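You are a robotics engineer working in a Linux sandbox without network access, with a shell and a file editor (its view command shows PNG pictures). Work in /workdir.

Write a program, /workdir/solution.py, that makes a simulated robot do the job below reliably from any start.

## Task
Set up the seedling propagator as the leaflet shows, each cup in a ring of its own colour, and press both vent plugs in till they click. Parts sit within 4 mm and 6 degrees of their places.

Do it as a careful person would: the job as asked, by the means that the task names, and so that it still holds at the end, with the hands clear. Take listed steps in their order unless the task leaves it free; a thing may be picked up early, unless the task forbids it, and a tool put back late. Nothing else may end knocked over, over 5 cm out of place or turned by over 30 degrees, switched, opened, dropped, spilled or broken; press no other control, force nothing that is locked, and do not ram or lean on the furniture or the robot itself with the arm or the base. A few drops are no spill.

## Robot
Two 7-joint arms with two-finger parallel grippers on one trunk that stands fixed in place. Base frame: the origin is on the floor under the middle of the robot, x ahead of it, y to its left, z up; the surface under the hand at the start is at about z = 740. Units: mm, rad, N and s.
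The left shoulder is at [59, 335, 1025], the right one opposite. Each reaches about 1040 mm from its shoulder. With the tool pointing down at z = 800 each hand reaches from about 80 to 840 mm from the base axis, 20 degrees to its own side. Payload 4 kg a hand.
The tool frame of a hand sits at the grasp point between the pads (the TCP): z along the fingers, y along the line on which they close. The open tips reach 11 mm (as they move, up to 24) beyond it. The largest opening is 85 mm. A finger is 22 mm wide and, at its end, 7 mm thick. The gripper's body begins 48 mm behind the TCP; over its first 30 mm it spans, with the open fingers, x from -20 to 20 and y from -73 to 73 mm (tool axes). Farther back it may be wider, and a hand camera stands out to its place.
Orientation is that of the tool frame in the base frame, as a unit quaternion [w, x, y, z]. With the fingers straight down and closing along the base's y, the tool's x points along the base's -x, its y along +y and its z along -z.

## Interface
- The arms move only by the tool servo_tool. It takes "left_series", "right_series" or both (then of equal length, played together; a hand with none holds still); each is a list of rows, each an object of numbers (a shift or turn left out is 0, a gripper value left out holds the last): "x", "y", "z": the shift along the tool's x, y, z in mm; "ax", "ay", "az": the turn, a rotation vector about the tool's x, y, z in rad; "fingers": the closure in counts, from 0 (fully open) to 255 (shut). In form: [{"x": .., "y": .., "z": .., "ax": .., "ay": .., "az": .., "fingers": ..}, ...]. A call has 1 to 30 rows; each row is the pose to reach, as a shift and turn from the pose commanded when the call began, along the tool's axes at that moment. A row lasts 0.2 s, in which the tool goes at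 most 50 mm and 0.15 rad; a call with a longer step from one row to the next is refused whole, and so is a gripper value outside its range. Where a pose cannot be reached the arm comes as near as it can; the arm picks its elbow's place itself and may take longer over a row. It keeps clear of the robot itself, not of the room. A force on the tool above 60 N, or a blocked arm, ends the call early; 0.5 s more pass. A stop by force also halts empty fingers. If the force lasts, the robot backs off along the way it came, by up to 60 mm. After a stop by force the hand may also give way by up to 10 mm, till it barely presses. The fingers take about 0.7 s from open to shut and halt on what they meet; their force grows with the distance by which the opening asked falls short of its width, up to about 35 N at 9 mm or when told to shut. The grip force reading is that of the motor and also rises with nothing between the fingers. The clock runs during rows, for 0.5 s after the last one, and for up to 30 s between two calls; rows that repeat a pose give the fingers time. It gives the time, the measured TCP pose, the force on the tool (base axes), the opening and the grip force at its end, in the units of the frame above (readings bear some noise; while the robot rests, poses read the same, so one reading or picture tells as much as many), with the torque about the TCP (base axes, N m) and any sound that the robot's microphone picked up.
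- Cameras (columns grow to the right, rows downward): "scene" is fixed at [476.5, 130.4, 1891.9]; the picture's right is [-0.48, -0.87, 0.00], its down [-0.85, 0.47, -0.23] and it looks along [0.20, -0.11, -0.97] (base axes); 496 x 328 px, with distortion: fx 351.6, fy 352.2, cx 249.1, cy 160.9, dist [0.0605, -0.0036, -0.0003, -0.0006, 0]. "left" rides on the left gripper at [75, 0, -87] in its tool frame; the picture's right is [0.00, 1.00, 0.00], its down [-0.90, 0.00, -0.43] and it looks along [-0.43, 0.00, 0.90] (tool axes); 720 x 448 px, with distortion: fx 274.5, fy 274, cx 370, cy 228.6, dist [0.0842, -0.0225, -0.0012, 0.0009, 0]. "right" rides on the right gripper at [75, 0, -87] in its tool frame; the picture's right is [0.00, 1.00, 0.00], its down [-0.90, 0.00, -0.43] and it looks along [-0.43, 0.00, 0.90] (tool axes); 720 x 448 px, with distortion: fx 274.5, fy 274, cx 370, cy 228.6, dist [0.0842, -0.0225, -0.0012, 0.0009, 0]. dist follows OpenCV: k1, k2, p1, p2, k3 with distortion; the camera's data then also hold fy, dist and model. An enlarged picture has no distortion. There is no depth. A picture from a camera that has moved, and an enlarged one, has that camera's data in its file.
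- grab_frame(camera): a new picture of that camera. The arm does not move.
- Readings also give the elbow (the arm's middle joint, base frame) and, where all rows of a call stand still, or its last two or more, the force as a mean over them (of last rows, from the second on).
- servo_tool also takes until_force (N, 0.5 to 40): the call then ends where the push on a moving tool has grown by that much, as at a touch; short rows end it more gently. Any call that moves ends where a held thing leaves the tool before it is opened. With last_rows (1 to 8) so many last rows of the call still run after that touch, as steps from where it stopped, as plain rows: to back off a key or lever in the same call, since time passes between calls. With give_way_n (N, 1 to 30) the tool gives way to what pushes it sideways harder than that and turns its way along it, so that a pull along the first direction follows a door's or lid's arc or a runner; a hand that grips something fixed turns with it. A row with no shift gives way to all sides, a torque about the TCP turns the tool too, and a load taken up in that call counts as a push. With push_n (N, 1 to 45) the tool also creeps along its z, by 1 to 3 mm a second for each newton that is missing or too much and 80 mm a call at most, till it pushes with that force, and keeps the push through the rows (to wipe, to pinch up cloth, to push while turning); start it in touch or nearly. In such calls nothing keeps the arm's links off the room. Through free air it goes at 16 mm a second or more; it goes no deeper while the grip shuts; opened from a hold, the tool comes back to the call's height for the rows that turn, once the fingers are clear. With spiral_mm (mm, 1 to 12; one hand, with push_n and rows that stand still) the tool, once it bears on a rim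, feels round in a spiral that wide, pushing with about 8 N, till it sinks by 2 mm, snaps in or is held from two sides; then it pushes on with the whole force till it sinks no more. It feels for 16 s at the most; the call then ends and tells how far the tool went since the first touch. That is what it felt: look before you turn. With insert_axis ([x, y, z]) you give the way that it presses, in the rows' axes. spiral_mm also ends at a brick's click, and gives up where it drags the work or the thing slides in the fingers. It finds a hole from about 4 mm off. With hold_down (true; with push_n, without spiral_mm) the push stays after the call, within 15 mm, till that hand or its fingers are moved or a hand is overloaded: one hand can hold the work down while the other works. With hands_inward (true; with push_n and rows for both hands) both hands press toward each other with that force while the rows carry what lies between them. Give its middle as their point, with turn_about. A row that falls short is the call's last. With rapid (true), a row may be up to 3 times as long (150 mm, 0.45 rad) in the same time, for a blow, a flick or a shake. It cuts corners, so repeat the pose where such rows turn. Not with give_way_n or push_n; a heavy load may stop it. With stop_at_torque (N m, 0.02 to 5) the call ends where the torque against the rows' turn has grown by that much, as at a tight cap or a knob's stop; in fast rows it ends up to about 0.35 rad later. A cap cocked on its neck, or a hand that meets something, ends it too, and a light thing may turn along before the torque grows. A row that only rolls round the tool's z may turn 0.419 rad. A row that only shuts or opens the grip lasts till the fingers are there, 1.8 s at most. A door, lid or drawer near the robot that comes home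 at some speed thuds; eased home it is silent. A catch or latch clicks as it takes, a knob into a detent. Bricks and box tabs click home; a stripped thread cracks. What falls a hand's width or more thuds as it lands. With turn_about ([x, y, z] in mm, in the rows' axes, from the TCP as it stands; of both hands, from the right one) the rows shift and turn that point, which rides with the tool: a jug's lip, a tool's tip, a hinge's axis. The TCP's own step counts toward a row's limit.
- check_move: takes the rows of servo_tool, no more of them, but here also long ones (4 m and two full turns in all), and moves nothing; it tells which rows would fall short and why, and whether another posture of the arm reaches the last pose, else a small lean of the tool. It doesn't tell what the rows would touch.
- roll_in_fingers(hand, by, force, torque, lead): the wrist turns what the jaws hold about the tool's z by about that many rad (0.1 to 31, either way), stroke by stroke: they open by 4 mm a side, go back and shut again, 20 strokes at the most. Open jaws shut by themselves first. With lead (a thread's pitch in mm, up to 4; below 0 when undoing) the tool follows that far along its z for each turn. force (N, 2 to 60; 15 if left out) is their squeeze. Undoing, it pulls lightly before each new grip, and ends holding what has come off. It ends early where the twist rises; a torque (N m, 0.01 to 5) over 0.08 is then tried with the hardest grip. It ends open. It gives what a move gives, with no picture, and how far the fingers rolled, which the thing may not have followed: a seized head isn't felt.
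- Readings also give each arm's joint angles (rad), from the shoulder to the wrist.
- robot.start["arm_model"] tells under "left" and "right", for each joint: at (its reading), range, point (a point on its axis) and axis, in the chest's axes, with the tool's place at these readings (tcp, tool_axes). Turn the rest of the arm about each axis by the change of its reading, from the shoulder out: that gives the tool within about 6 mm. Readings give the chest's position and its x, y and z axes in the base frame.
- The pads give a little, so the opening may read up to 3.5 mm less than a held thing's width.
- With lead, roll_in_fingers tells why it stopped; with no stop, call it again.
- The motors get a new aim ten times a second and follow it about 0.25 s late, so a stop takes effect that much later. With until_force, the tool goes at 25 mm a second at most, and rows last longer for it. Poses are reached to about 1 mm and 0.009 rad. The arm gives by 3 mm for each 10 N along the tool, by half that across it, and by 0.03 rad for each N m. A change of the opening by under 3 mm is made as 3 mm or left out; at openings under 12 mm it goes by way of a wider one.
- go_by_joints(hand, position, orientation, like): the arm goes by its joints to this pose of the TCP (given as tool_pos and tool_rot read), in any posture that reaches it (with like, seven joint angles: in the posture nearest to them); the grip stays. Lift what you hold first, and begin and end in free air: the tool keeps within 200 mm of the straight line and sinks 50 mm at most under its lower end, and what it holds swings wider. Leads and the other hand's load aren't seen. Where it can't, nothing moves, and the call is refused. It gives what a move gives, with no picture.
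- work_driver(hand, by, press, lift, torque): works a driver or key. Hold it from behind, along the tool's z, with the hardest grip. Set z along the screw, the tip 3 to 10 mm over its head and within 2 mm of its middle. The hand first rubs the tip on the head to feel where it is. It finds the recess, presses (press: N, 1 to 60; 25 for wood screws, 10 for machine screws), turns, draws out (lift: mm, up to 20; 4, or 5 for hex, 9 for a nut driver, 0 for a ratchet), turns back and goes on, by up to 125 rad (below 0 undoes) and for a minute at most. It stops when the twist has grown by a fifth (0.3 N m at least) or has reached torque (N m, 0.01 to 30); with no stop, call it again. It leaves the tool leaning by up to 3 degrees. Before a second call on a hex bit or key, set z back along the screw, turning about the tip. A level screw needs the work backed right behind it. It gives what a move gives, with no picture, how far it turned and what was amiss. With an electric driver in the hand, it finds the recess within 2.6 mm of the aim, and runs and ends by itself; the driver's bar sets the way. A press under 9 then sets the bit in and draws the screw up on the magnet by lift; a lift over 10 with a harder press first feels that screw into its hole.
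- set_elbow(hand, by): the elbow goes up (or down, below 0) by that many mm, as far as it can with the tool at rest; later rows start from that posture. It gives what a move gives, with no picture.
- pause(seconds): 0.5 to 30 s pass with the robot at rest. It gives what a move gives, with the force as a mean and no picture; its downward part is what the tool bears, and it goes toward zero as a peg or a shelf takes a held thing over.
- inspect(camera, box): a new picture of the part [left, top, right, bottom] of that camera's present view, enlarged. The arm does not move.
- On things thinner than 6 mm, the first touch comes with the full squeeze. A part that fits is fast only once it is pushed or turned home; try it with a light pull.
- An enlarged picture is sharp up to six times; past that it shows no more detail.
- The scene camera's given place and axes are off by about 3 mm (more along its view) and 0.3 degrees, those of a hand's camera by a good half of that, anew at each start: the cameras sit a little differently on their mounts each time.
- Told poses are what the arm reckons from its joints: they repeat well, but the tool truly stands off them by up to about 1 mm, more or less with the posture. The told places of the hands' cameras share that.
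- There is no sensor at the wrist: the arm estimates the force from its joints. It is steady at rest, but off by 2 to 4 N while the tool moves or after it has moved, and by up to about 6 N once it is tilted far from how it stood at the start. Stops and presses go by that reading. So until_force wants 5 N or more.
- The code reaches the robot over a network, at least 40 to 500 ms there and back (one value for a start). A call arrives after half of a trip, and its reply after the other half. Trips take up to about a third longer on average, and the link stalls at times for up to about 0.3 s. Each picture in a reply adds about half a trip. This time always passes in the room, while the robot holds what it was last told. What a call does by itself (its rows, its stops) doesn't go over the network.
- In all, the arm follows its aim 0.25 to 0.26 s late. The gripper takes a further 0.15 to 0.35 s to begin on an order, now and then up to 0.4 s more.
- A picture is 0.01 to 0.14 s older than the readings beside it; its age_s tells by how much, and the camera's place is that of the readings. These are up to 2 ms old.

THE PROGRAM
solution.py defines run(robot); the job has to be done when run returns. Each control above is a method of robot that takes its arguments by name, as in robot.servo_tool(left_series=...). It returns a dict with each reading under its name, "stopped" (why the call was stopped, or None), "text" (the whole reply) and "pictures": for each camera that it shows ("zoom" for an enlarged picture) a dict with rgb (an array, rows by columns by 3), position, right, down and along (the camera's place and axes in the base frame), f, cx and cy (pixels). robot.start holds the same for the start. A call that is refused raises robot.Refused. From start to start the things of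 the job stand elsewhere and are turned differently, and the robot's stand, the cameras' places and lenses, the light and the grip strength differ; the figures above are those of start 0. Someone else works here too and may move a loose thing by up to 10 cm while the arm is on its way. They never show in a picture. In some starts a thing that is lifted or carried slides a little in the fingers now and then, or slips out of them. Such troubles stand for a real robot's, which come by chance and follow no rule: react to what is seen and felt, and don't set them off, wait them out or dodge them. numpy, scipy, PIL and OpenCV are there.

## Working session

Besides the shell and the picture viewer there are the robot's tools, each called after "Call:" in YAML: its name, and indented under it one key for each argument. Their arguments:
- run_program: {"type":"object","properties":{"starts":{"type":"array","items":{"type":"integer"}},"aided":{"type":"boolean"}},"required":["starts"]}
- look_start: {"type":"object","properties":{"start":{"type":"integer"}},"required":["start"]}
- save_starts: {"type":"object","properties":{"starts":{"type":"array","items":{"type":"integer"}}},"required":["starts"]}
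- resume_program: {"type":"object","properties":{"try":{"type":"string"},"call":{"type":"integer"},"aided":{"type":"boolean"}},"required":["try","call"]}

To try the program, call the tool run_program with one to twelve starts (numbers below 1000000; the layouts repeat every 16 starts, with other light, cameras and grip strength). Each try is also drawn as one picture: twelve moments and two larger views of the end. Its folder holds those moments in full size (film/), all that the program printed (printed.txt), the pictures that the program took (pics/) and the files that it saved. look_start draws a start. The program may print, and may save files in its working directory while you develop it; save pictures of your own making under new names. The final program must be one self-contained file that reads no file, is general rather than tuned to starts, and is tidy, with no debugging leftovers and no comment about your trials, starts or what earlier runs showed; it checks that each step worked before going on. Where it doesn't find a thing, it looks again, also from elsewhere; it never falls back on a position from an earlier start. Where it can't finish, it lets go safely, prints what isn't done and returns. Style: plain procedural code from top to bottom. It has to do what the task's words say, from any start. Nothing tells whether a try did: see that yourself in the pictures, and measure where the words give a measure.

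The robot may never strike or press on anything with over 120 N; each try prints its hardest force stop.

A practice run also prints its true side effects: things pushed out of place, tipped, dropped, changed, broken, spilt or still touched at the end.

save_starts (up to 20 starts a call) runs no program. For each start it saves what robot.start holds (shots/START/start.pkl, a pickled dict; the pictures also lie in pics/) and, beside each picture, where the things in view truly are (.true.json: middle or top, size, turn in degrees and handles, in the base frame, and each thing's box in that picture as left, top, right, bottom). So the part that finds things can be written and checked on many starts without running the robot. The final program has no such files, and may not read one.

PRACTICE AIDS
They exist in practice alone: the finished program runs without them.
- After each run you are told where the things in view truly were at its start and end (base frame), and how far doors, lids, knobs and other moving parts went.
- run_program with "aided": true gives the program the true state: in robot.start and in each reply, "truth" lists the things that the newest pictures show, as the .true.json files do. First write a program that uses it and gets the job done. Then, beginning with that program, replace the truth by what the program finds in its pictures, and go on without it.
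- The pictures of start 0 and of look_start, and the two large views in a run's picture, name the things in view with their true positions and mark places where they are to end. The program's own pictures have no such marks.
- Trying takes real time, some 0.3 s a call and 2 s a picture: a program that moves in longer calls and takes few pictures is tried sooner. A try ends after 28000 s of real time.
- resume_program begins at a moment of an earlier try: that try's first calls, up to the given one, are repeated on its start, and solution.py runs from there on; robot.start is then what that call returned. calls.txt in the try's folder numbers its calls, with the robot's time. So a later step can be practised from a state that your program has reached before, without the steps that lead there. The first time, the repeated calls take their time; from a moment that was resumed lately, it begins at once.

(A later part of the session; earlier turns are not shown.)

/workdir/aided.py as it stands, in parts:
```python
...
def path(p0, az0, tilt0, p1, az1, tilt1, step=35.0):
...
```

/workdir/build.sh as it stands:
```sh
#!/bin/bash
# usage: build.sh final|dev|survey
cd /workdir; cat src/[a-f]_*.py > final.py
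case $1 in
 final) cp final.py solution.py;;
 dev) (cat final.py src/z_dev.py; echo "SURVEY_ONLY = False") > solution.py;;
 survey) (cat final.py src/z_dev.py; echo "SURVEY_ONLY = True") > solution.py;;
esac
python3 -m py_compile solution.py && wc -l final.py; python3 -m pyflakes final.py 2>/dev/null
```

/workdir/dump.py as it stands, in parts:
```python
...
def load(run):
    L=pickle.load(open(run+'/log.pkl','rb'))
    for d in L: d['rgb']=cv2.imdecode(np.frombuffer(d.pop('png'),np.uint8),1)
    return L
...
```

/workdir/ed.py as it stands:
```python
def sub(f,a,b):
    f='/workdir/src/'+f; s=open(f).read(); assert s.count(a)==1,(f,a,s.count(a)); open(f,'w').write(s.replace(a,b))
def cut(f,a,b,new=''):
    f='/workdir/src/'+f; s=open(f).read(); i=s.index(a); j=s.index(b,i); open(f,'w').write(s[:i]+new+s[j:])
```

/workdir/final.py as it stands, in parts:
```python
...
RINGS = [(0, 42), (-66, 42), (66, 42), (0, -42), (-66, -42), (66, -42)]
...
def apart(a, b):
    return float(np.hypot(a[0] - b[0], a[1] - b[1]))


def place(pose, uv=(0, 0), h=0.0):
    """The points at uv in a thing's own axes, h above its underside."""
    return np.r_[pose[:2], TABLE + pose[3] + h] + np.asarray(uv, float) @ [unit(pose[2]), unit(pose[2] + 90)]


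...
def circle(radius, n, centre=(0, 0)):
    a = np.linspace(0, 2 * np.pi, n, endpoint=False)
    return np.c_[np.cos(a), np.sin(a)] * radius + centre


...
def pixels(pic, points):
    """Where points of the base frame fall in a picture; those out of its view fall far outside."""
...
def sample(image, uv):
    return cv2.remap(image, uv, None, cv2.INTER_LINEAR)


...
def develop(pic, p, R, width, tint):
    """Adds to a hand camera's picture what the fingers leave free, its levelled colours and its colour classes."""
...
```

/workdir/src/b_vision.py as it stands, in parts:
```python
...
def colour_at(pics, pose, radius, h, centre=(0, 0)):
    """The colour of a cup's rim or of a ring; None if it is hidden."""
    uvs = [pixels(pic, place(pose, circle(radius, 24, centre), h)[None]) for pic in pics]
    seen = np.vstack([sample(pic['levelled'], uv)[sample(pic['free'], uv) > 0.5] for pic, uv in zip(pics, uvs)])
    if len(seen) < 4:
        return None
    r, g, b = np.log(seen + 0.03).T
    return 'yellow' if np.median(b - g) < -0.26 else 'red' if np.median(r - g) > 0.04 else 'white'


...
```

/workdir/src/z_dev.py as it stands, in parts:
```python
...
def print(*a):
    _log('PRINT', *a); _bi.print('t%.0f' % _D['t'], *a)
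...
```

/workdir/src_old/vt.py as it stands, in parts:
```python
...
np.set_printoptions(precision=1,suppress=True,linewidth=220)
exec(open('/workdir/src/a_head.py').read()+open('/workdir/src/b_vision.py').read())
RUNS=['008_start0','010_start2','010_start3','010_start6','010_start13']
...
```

```bash
cd /workdir; grep -n -E "PLAN|PRINT|SLID|EXAMINED" runs/048_start343/log.txt | cut -c1-200 | sed -n 14,70p; grep -E "SLID" runs/048_start348/log.txt | cut -c1-160
```

```text
304:SLID cup deck 299.8 tool frame [-3.2  0.2  4.6] world [ 0.1 -0.2 -5.6] tilt 0 at [764.0, -92.0, 819.0]
325:PLAN white cup [ 670. -250.    0.    0.] -> [864.7 -90.3 -89.7   9. ] effort 5.7 right [ 7.2 35. ] [ 5.8 35. ] 45 0.2s
330:    EXAMINED True cup white [ 667.9 -247.4    0.     0. ] 0.98
362:PLAN red cup [ 635. -150.    0.    0.] -> [864.  -24.  -89.9   9. ] effort 14.1 left [-37.4  45. ] [-42.6  45. ] 45 0.2s
371:    EXAMINED True cup red [ 633.5 -153.5    0.     0. ] 0.92
403:PLAN yellow cup [ 597.5 -475.     0.     0. ] -> [ 864.6 -159.5  -90.2    9. ] effort 12.6 right [-13.2  40. ] [41.5 40. ] 45 0.1s
410:    EXAMINED True cup yellow [ 597.8 -472.9    0.     0. ] 0.95
443:PLAN white cup [ 622.5 -350.     0.     0. ] -> [778.6 -90.9 -89.9   9. ] effort 4.3 right [-1.4 35. ] [17.4 35. ] 45 0.1s
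450:    EXAMINED True cup white [ 620.4 -349.6    0.     0. ] 1.00
483:PLAN yellow cup [ 767.5 -290.     0.     0. ] -> [779.4 -23.6 -90.    9. ] effort 8.7 right [ 3.4 40. ] [-18.2  40. ] 45 0.1s
488:    EXAMINED True cup yellow [ 766.8 -288.9    0.     0. ] 0.91
496:SLID red seedling cup 472.8 tool frame [-141.1   97.3   56.8] world [ -66.1 -101.8 -133.7] tilt 0 at [701.0, -388.0, 782.0]
498:PRINT Looking again, as the right hand did not get through: stopped in row 5 (right hand): the held thing left the tool; the commanded pose is now the measured one
519:PLAN roll fallen cup [ 765.  -377.5  270.     0. ] [ 1. -0.  0.] effort 25.0 right [-3.2 25. ]
520:PLAN red cup [ 700. -385.    0.    0.] -> [ 778. -156.  -90.    9.] effort 5.6 right [-4.1 35. ] [43. 35.] 45 0.1s
526:    EXAMINED True cup red [ 701.  -384.6    0.     0. ] 0.95
557:PLAN roll fallen cup [ 765.  -377.5  270.     0. ] [-1.  0. -0.] effort 25.0 right [-3.2 25. ]
561:    EXAMINED True fallen cup None [ 765. -375.  270.    0.] 0.92
595:PLAN white cup [ 847.5 -120.     0.    42. ] -> [778. -24. -90.   9.] effort 56.6 left [-48.2  50. ] [-34.8  50. ] 45 0.1s
601:PRINT Looking again, as the cup is not where it was
621:PLAN fallen cup [ 745. -365.  270.    0.] -> [ 767.5 -327.5    0.     0. ] effort 6.6 right [-90. -15.] [ 0.6 62. ] 45 0.2s
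625:    EXAMINED True fallen cup None [ 747.5 -370.   264.     0. ] 0.82
631:SLID yellow seedling cup 702.2 tool frame [0.2 0.4 0.1] world [-0.4 -0.3 -0.1] tilt 64 at [694.0, -423.0, 884.0]
633:SLID yellow seedling cup 704.4 tool frame [ 0.  -0.8  0.3] world [ 0.7  0.5 -0.2] tilt 34 at [711.0, -487.0, 888.0]
635:SLID yellow seedling cup 707.0 tool frame [-0.1  1.  -0.3] world [-0.4 -1.   0. ] tilt 1 at [767.0, -328.0, 867.0]
637:SLID yellow seedling cup 708.5 tool frame [-17.6  -8.9  60.4] world [ 45.1   8.9 -43.9] tilt 77 at [813.0, -320.0, 764.0]
639:PRINT Looking again, as the right hand did not get through: stopped in row 3 (right hand): the held thing left the tool; the commanded pose is now the measured one
661:PLAN fallen cup [ 810.  -312.5    0.     0. ] -> [ 680. -270.  280.    0.] effort 3.5 right [ 0. 35.] [-80.  35.] 45 13.7s
665:    EXAMINED True fallen cup None [ 807.5 -315.     6.     0. ] 0.61
696:PLAN fallen cup [ 677.5 -267.5  285.     0. ] -> [ 650. -330.    0.    0.] effort 2.4 right [-75. -20.] [ 0.4 57. ] 45 0.5s
700:    EXAMINED True fallen cup None [ 680. -265.  282.    0.] 0.80
706:SLID yellow seedling cup 853.1 tool frame [ 75.8 -16.1 102.7] world [  26.6  -36.1 -120.6] tilt 113 at [697.0, -322.0, 764.0]
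708:PRINT Looking again, as the right hand did not get through: stopped in row 5 (right hand): the held thing left the tool; the commanded pose is now the measured one
729:PLAN fallen cup [ 602.5 -307.5  240.     0. ] -> [ 737.5 -327.5    0.     0. ] effort 3.8 right [-120.  -20.] [ 0.6 57. ] 45 0.6s
733:    EXAMINED True fallen cup None [ 607.5 -307.5  246.     0. ] 0.80
739:SLID yellow seedling cup 919.0 tool frame [ 0.7 -0.3  0.4] world [ 0.4 -0.7 -0.4] tilt 54 at [540.0, -408.0, 886.0]
741:SLID yellow seedling cup 922.0 tool frame [-0.4  0.4 -0.3] world [-0.6 -0.2  0. ] tilt 15 at [687.0, -428.0, 894.0]
743:SLID yellow seedling cup 924.3 tool frame [-0.6  0.   0. ] world [-0.3 -0.  -0.5] tilt 2 at [738.0, -327.0, 810.0]
769:PLAN yellow cup [ 740. -325.    0.    0.] -> [778. -24. -90.   9.] effort 8.7 right [ 0.8 40. ] [-18.2  40. ] 45 0.1s
775:    EXAMINED True cup yellow [ 738.  -324.7    0.     0. ] 0.96
808:PLAN dome [ 865.   272.5 -165.     0. ] -> [707.5 272.5 -30.1   0. ] effort 2.0 left [15. 35.] [-30.1  35. ] 12 7.2s
815:    EXAMINED True dome None [ 866.6  273.2 -164.9    0. ] 0.99
828:PLAN dome [ 708.   271.7 -210.2    0. ] -> [823.  -89.4 -90.1  18. ] effort 5.6 right [59.8 45. ] [-0.1 45. ] 60 0.0s
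845:    EXAMINED True dome None [ 705.   274.7 -209.9    0. ] 0.99
874:PLAN plug [697.5 122.5   0.    0. ] -> [821.5 -15.4 -89.8 125. ] effort 3.5 left [-46.9  40. ] [-23.1  40. ] 26 0.2s
881:    EXAMINED True plug None [699.4 122.1   0.    0. ] 1.00
921:PLAN plug [705.  75.   0.   0.] -> [ 821.2 -169.   -89.5  125. ] effort 3.5 right [10.2 40. ] [11.4 40. ] 26 0.2s
930:    EXAMINED True plug None [704.6  76.8   0.    0. ] 0.99
973:PRINT The propagator is set up.
974:PRINT calls 569 elbow-wall 176 lens {'l': 1.008, 'r': 1.017} cpu 272
SLID white seedling cup 460.4 tool frame [-1.5 -0.4  2.8] world [ 0.3  0.5 -3.2] tilt 0 at [730.0, -145.0, 791.0]
SLID clear dome 705.2 tool frame [-6.2  0.4  4.1] world [-0.1 -0.4 -7.4] tilt 0 at [773.0, -145.0, 906.0]
```

```bash
cd /workdir; cat > src/t50.py <<'E'
import re,glob,numpy as np
np.set_printoptions(precision=1,suppress=True,linewidth=200)
num=lambda s: np.array([float(v) for v in s.split()])
rows=[]
for f in sorted(glob.glob('/workdir/runs/03[2-6]*/log.txt')+glob.glob('/workdir/runs/04[1-9]*/log.txt')+glob.glob('/workdir/runs/05*/log.txt')):
    tag=None; sb=None; hv=None; kind=None; fits=[]
    L=open(f).read().split('\n')
    for i,l in enumerate(L):
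        m=re.match(r'  #\d+ pic \d+ (\S+)',l)
        if m:
            fs=[]
            for k in L[i+1:i+40]:
                if not k.startswith('    fit'): break
                mm=re.match(r'    fit (\w+) ([\d.]+) \[(.*?)\] err \[(.*?)\]',k)
                if mm and mm[1]=='base': fs.append((float(mm[2]),num(mm[4])))
            if 'sight_base' in m[1] and fs: sb=max(fs[:2],key=lambda a:a[0])
            if 'aim' in m[1] and fs: hv=max(fs[:2],key=lambda a:a[0])
        m=re.match(r'    FELT10 .* dome true off \[(.*?)\] yaw (-?\d+)',l)
        if m and sb and hv and np.hypot(*num(m[1]))<15:
            rows.append((f[14:27],sb,hv,num(m[1]),int(m[2]))); sb=hv=None
print(len(rows))
off=np.array([r[3] for r in rows]); d=np.array([r[2][1][:3]-r[1][1][:3] for r in rows]); m=np.array([r[2][0] for r in rows])
for w in (0,0.25,0.5,0.75,1):
    o=off+(w-0.5)*d[:,:2]; print(w,'mean',o.mean(0),'sd',o.std(0).round(2),'max pct',np.percentile(abs(o).max(1),[50,80,90,97,100]))
for lim in (1,1.5,2,3):
    dd=np.clip(d[:,:2],-lim,lim); o=off-0.5*d[:,:2]+0.5*dd; print('clip',lim,o.mean(0),o.std(0).round(2),np.percentile(abs(o).max(1),[50,80,90,97,100]))
for r,dd in zip(rows,d):
    if abs(dd[:2]).max()>1.8 or abs(r[3]).max()>1.9: print(r[0],'%.2f'%r[1][0],r[1][1],'%.2f'%r[2][0],r[2][1],'off',r[3],r[4])
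E
timeout 100 python3 src/t50.py | head -50
```

```text
107
0 mean [0.4 0. ] sd [1.2 1.6] max pct [1.2 2.1 2.8 3.8 7.5]
0.25 mean [0.3 0.1] sd [1.1 1.6] max pct [1.1 2.  2.8 3.4 7.7]
0.5 mean [0.2 0.2] sd [1.1 1.6] max pct [1. 2. 3. 3. 8.]
0.75 mean [0.  0.3] sd [1.2 1.6] max pct [1.1 2.  2.9 3.9 8.3]
1 mean [-0.1  0.4] sd [1.3 1.7] max pct [1.2 2.1 2.9 3.9 8.6]
clip 1 [0.3 0.2] [1.1 1.6] [1.  2.  3.  3.3 8. ]
clip 1.5 [0.3 0.2] [1.1 1.6] [1.  2.  2.9 3.1 8. ]
clip 2 [0.2 0.2] [1.1 1.6] [1.  2.  2.8 3.  8. ]
clip 3 [0.2 0.2] [1.1 1.6] [1.  2.  2.9 3.  8. ]
032_start127/ 0.70 [ 1.1 -0.  -0.3  1. ] 0.51 [ 1.3  0.1 -0.4  0. ] off [-2. -1.] -1
032_start208/ 0.69 [-1.4 -0.1  0.1 -3. ] 0.57 [-2.1  0.  -0.3 -2.2] off [-1.  2.] 0
032_start257/ 0.67 [ 1.9 -0.3 -0.2 -2. ] 0.56 [ 1.6 -0.3 -0.2 -1. ] off [1. 2.] 0
032_start291/ 0.70 [ 0.1 -0.4 -0.3 -1.6] 0.54 [ 0.1  0.4 -0.4 -1.8] off [-2.  0.] -1
033_start134/ 0.70 [ 1.3 -0.1 -0.3 -3.4] 0.53 [ 1.6  0.7 -0.4 -3.4] off [2. 1.] 0
033_start141/ 0.71 [ 0.6 -1.6  0.5 -1. ] 0.55 [ 1.  -1.5  0.2 -1.6] off [3. 2.] 1
033_start144/ 0.68 [ 0.8 -0.5 -0.  -1.6] 0.56 [ 0.4 -0.6 -0.  -1.8] off [2. 3.] 0
033_start202/ 0.71 [ 0.5  0.4  0.5 -1.6] 0.56 [ 0.8  0.5  0.4 -2.2] off [2. 2.] 0
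033_start230/ 0.71 [ 1.4 -0.7 -0.3 -1.2] 0.54 [ 1.6  0.4 -0.1 -2. ] off [3. 8.] 0
033_start262/ 0.70 [ 0.1  0.5 -0.2 -1.8] 0.56 [ 0.   0.4 -0.1 -2.4] off [2. 2.] 0
033_start285/ 0.71 [ 1.5  1.8  0.1 -2. ] 0.57 [ 1.1  2.3 -0.2 -2.8] off [2. 2.] 0
033_start297/ 0.69 [-0.3 -1.4  0.1 -1.8] 0.58 [-0.2 -1.5  0.2 -1.2] off [3. 3.] 0
033_start297/ 0.65 [ 1.9 -1.2 -0.3 -2.8] 0.53 [ 0.8 -0.7 -0.4  1. ] off [ 0. -2.] 0
035_start145/ 0.71 [-0.4 -0.6  0.1 -1. ] 0.55 [-0.3 -0.1 -0.1 -1.4] off [-2.  0.] 0
035_start145/ 0.69 [ 1.7 -0.2 -0.1 -2.2] 0.64 [-1.1 -0.4 -0.3 -0.2] off [ 0. -2.] 0
035_start145/ 0.72 [-0.3 -0.6 -0.4 -1. ] 0.56 [ 0.2 -0.7 -0.  -2.4] off [ 0. -2.] 0
035_start146/ 0.69 [ 2.1  1.2  0.3 -1.4] 0.51 [ 1.7  1.7  0.1 -2.4] off [ 2. -2.] 0
035_start146/ 0.68 [ 3.   1.5  0.1 -1.6] 0.51 [ 2.   2.   0.1 -1.2] off [ 1. -3.] 0
035_start147/ 0.69 [ 1.6  0.1 -0.3 -1.8] 0.52 [ 0.7  0.5 -0.4 -0.4] off [-1. -2.] 0
035_start147/ 0.70 [ 0.8 -0.4 -0.4 -1.2] 0.54 [ 1.7  0.1 -0.3 -1.6] off [ 0. -3.] -1
035_start148/ 0.69 [ 3.5 -0.2  0.3 -2.2] 0.53 [ 0.2  1.3 -0.4 -2.4] off [0. 1.] -1
035_start148/ 0.71 [ 2.6 -0.1 -0.5 -1.8] 0.54 [ 1.9  0.3 -0.7 -0.4] off [-2.  1.] -1
035_start149/ 0.66 [ 1.3  0.2 -0.1 -2.4] 0.62 [-1.9  0.4 -0.3  1.8] off [-3.  0.] 0
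035_start149/ 0.68 [-0.2  0.1 -0.2 -1.2] 0.54 [-0.3  0.  -0.1 -1.6] off [0. 4.] 0
035_start151/ 0.64 [ 3.   0.6 -0.3 -3. ] 0.62 [0.6 0.1 0.  1.4] off [ 0. -1.] 0
035_start151/ 0.65 [ 2.5  0.3 -0.2 -2.4] 0.61 [-0.3 -0.1 -0.3 -0. ] off [-1.  0.] -1
035_start151/ 0.65 [ 2.6  0.2 -0.  -2.8] 0.62 [-0.6  0.5 -0.   1.4] off [2. 1.] 0
035_start151/ 0.64 [ 2.8  0.5 -0.1 -2.4] 0.59 [-0.9  0.3 -0.4  1.2] off [-1.  2.] 0
035_start152/ 0.68 [ 0.8  2.   0.2 -2.2] 0.56 [ 0.5  1.6  0.3 -1.8] off [1. 4.] 0
035_start152/ 0.66 [ 2.5  1.7  0.4 -3.2] 0.62 [-0.2  2.5  0.3 -0. ] off [ 1. -1.] 0
035_start152/ 0.65 [ 1.6  1.8  0.5 -2.4] 0.47 [-0.2  0.   1.   0. ] off [1. 3.] 0
035_start152/ 0.68 [ 0.2  1.7  0.6 -2.2] 0.55 [ 0.2  1.9  0.4 -1.2] off [-1.  2.] 0
035_start152/ 0.68 [ 0.1  1.8  0.5 -2. ] 0.54 [ 0.1  1.3  0.8 -0.8] off [ 3. -1.] 0
036_start152/ 0.68 [ 0.9  1.8  0.2 -2.4] 0.54 [ 1.1  1.6  0.2 -2. ] off [ 0. -2.] 0
036_start153/ 0.70 [-0.5 -1.  -0.5 -1.2] 0.48 [ 1.5 -0.4 -0.8 -4.4] off [0. 1.] -1
041_start306/ 0.72 [-1.8 -1.8  0.  -0.6] 0.58 [-1.3 -1.5 -0.1 -0.6] off [0. 2.] 0
041_start308/ 0.61 [ 2.8 -0.2  0.3 -2.6] 0.60 [1.6 0.9 0.  0.8] off [1. 2.] 0
041_start308/ 0.62 [ 2.2 -1.1  0.2 -2.6] 0.53 [-1.6 -0.7 -0.4  0.6] off [-1. -1.] 0
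047_start322/ 0.70 [ 2.1  1.5  0.4 -2.2] 0.58 [ 2.2  2.  -0.  -1.4] off [ 1. -2.] 0
047_start324/ 0.63 [ 3.   2.9  0.3 -3. ] 0.60 [-0.5  4.2 -0.   0.2] off [0. 0.] 0
```

```bash
cd /workdir; cat src/vt.py | head -30; cat > src/t51.py <<'E'
import sys,glob,pickle,numpy as np,cv2
sys.path.insert(0,'/workdir')
import final as F
np.set_printoptions(precision=2,suppress=True,linewidth=200)
def feats(pic,pose,radius,h,centre=(0,0)):
    uv=F.pixels(pic,F.place(pose,F.circle(radius,24,centre),h)[None])
    seen=F.sample(pic['levelled'],uv)[F.sample(pic['free'],uv)>0.5]
    if len(seen)<4: return None
    r,g,b=np.log(seen+0.03).T
    return np.median(b-g),np.median(r-g),len(seen)
R=[];C={}
import re
for f in sorted(glob.glob('/workdir/runs/03[3-6]*/log.pkl')+glob.glob('/workdir/runs/04[178]*/log.pkl')):
    L=pickle.load(open(f,'rb')); txt=open(f[:-3]+'txt').read().split('\n')
    fits={}
    for i,l in enumerate(txt):
        m=re.match(r'  #\d+ pic (\d+) ',l)
        if m:
            fs=[]
            for k in txt[i+1:i+12]:
                mm=re.match(r'    fit (\w+) ([\d.]+) \[(.*?)\]',k)
                if not mm: break
                fs.append((mm[1],float(mm[2]),np.array(mm[3].split(),float)))
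            fits[int(m[1])]=fs
    for n,d in enumerate(L):
        ring=d['tag'].endswith('seated/look deck'); cup='examine' in d['tag'] and d['tag'].endswith('look cup')
        if not(ring or cup) or d['tint'] is None: continue
        fs=[x for x in fits.get(n,[]) if x[0]==('deck' if ring else 'cup')]
        if not fs: continue
        pose=max(fs[-2:],key=lambda x:x[1])[2]; pose[3]=38 if ring else pose[3]
        pic=F.develop(dict(d,rgb=cv2.imdecode(np.frombuffer(d['png'],np.uint8),1)),d['p'],d['R'],d['width'],d['tint'])
        if ring: R.append((f[14:27],[feats(pic,pose,25.3,6,uv) for uv in F.RINGS]))
        else:
            t=min((t for t in d['truth'] if 'seedling' in t['name']),key=lambda t:F.apart(t['centre'],pose),default=None)
            if t and F.apart(t['centre'],pose)<5 and t['tilt']<5: C.setdefault(t['name'].split()[0],[]).append(feats(pic,pose,21.7,46.5))
print(len(R),'hidden',[r[0] for r in R if None in r[1]])
A=np.array([r[1] for r in R if None not in r[1]])
for k in range(6): print(k,F.RINGS[k],'b-g',np.percentile(A[:,k,0],[0,5,50,95,100]),'r-g',np.percentile(A[:,k,1],[0,5,50,95,100]),'n',A[:,k,2].min())
for c,v in C.items():
    v=np.array([x for x in v if x]); print(c,len(v),'b-g',np.percentile(v[:,0],[0,5,50,95,100]),'r-g',np.percentile(v[:,1],[0,5,50,95,100]))
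E
OMP_NUM_THREADS=1 timeout 500 python3 src/t51.py
```

```text
import sys; sys.path.insert(0,'/workdir')
import numpy as np, cv2, time, glob
from dump import load, montage
np.set_printoptions(precision=1,suppress=True,linewidth=220)
exec(''.join(open(f).read() for f in sorted(glob.glob('/workdir/src/[a-f]_*.py'))))
RUNS=['008_start0','010_start2','010_start3','010_start6','010_start13']
def prep(run):
    L=load('/workdir/runs/'+run)
    tint={h:table_tint([d for d in L if d['hand']==h and 'survey' in d['tag']][:3]) for h in SIDE}
    for d in L: d['tint']=tint[d['hand']]
    return L
def dev(d):
    return develop(dict(d),d['p'],d['R'],d['width'],d['tint'])
def tp(t): return np.array([t['centre'][0],t['centre'][1],t['yaw'],t['foot_top_z'][0]-TABLE])
def truths(ds,kind):
    out={}
    for d in ds:
        for t in d['truth'] or []:
            if t['name'].endswith(kind): out[tuple(t['centre'])]=t
    return list(out.values())
47 hidden []
0 (0, 42) b-g [0.   0.01 0.08 0.1  0.11] r-g [-0.06 -0.04 -0.03 -0.   -0.  ] n 24.0
1 (-66, 42) b-g [0.03 0.04 0.04 0.06 0.06] r-g [0.39 0.62 0.72 0.77 0.78] n 24.0
2 (66, 42) b-g [-0.89 -0.85 -0.79 -0.59 -0.53] r-g [0.   0.03 0.11 0.13 0.13] n 24.0
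3 (0, -42) b-g [0.01 0.01 0.08 0.1  0.1 ] r-g [-0.05 -0.04 -0.04 -0.   -0.  ] n 24.0
4 (-66, -42) b-g [-0.69 -0.67 -0.62 -0.44 -0.43] r-g [-0.    0.    0.1   0.12  0.12] n 23.0
5 (66, -42) b-g [0.04 0.04 0.05 0.06 0.08] r-g [0.44 0.62 0.7  0.74 0.74] n 24.0
white 99 b-g [0.   0.01 0.05 0.07 0.07] r-g [-0.04 -0.03 -0.03 -0.01 -0.  ]
yellow 97 b-g [-0.53 -0.49 -0.42 -0.35 -0.32] r-g [0.   0.05 0.09 0.1  0.11]
red 108 b-g [-0.24 -0.04 -0.01  0.01  0.04] r-g [0.22 0.33 0.39 0.45 0.5 ]
```

```bash
cd /workdir; cat > src/t52.py <<'E'
import sys,glob,pickle,re,numpy as np,cv2
sys.path.insert(0,'/workdir')
import final as F
def feats(pics,pose,radius=21.7,h=46.5):
    uvs=[F.pixels(pic,F.place(pose,F.circle(radius,24),h)[None]) for pic in pics]
    seen=np.vstack([F.sample(pic['levelled'],uv)[F.sample(pic['free'],uv)>0.5] for pic,uv in zip(pics,uvs)])
    if len(seen)<4: return None
    r,g,b=np.log(seen+0.03).T
    return np.median(b-g),np.median(r-g)
dev=lambda d,tint: F.develop(dict(d,rgb=cv2.imdecode(np.frombuffer(d['png'],np.uint8),1)),d['p'],d['R'],d['width'],tint)
out=[]
for f in sorted(glob.glob('/workdir/runs/03[2-6]*/log.pkl')+glob.glob('/workdir/runs/04[1378]*/log.pkl')):
    L=pickle.load(open(f,'rb')); txt=open(f[:-3]+'txt').read().split('\n')
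    if len(L)<12 or not L[0]['truth']: continue
    fits={}
    for i,l in enumerate(txt):
        m=re.match(r'  #\d+ pic (\d+) ',l)
        if m:
            fs=[]
            for k in txt[i+1:i+12]:
                mm=re.match(r'    fit (\w+) ([\d.]+) \[(.*?)\]',k)
                if not mm: break
                fs.append((mm[1],float(mm[2]),np.array(mm[3].split(),float)))
            fits[int(m[1])]=fs
    tints={h:next((d['tint'] for d in L if d['hand']==h and d['tint'] is not None),None) for h in F.SIDE}
    st=next((l for l in txt if l.startswith('STOCK')),None)
    if st and all(t is not None for t in tints.values()) and all('survey' in d['tag'] for d in L[:6]):
        pics=[dev(d,tints[d['hand']]) for d in L[:6]]; T=[t for d in L[:6] for t in d['truth'] if 'seedling' in t['name']]
        for p in re.findall(r'(?<!fallen) cup \[(.*?)\]',st):
            pose=np.array(p.split(),float); t=min(T,key=lambda t:F.apart(t['centre'],pose))
            if F.apart(t['centre'],pose)<12: out.append(('survey',t['name'].split()[0],feats(pics,pose),f,0,pose))
    for n,d in enumerate(L):
        if not('examine' in d['tag'] and d['tag'].endswith('look cup')) or d['tint'] is None: continue
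        fs=[x for x in fits.get(n,[]) if x[0]=='cup']
        if not fs: continue
        pose=max(fs[-2:],key=lambda x:x[1])[2]
        t=min((t for t in d['truth'] if 'seedling' in t['name']),key=lambda t:F.apart(t['centre'],pose),default=None)
        if t and F.apart(t['centre'],pose)<5 and t['tilt']<5: out.append(('close',t['name'].split()[0],feats([dev(d,d['tint'])],pose),f,n,pose))
pickle.dump(out,open('/workdir/colours.pkl','wb'))
im=np.full((600,1200,3),30,np.uint8)
for k,c,v,f,n,p in out:
    if v: cv2.circle(im,(int((k=='survey')*600+(v[0]+0.7)*650),int(550-(v[1]+0.15)*750)),2,{'red':(0,0,255),'yellow':(0,255,255),'white':(255,255,255)}[c],-1)
for o in (0,600):
    x=int(o+(0.7-0.26)*650); y=int(550-0.19*750); cv2.line(im,(x,0),(x,600),(0,160,0)); cv2.line(im,(x,y),(o+590,y),(0,160,0))
cv2.imwrite('/workdir/pics/colours.png',im)
for o in sorted((o for o in out if o[0]=='close' and o[1]=='red' and o[2]),key=lambda o:o[2][0])[:4]: print(o[1],np.round(o[2],2),o[3][14:28],o[4],o[5])
E
OMP_NUM_THREADS=1 timeout 550 python3 src/t52.py
```

```text
red [-0.24  0.22] 036_start158/l 79 [ 754.3 -174.5    0.     9. ]
red [-0.18  0.38] 032_start127/l 39 [732.1  21.6   0.    9. ]
red [-0.14  0.42] 032_start127/l 48 [729.9  33.6   0.    9. ]
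red [-0.12  0.41] 032_start127/l 47 [728.5  34.1   0.    9. ]
```

View /workdir/pics/colours.png

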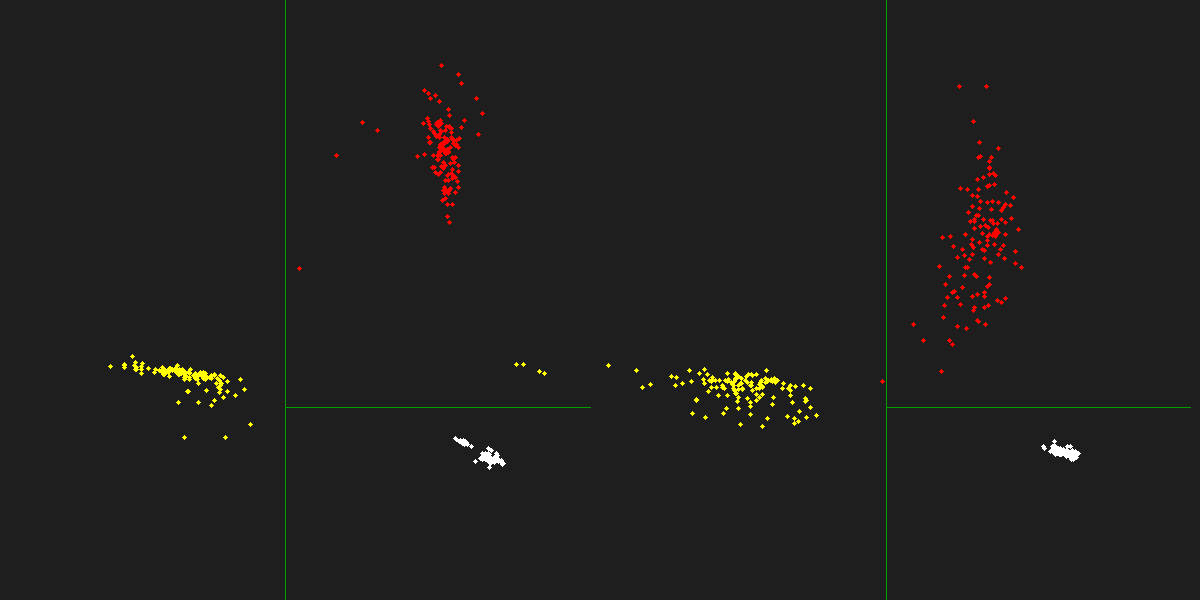

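```bash
cd /workdir; python3 - <<'E'
import sys; sys.path.insert(0,'/workdir/src'); sys.path.insert(0,'/workdir')
from ed import *
sub('b_vision.py','''    return 'yellow' if np.median(b - g) < -0.26 else 'red' if np.median(r - g) > 0.04 else 'white'
''','''    red, blue = np.median(r - g), np.median(b - g)
    return 'yellow' if blue + 0.5 * red < -0.21 else 'red' if red > 0.04 else 'white'
''')
import pickle,collections
out=pickle.load(open('/workdir/colours.pkl','rb')); c=collections.Counter()
for k,t,v,*_ in out:
    if v: c[k,t,'yellow' if v[0]+0.5*v[1]<-0.21 else 'red' if v[1]>0.04 else 'white']+=1
print(c)
E
./build.sh final; cp -r src src_bak_048; python3 - <<'E'
import ast,re
s=open('/workdir/solution.py').read(); t=ast.parse(s)
names=[n.name for n in t.body if isinstance(n,(ast.FunctionDef,ast.ClassDef))]
for n in t.body:
    if isinstance(n,ast.Assign):
        names+=[x.id for tg in n.targets for x in ast.walk(tg) if isinstance(x,ast.Name)]
    if isinstance(n,(ast.Import,ast.ImportFrom)): names+=[(a.asname or a.name) for a in n.names]
used=[n.id for n in ast.walk(t) if isinstance(n,ast.Name) and isinstance(n.ctx,ast.Load)]
print('unused',[n for n in names if n not in used])
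for f in ast.walk(t):
    if isinstance(f,ast.FunctionDef):
        st={n.id for n in ast.walk(f) if isinstance(n,ast.Name) and isinstance(n.ctx,ast.Store)}|{a.arg for a in f.args.args}
        ld={n.id for n in ast.walk(f) if isinstance(n,ast.Name) and isinstance(n.ctx,ast.Load)}
        if st-ld-{'_'}: print(f.name,st-ld-{'_'})
print('longest',max(map(len,s.split('\n'))), 'suspect',re.findall(r'open\(|truth|pickle|start \d|trial',s))
E
```

```text
Counter({('survey', 'white', 'white'): 136, ('survey', 'red', 'red'): 135, ('survey', 'yellow', 'yellow'): 135, ('close', 'red', 'red'): 134, ('close', 'white', 'white'): 126, ('close', 'yellow', 'yellow'): 121, ('survey', 'red', 'yellow'): 1})
1342 final.py
unused ['run']
longest 135 suspect []
```

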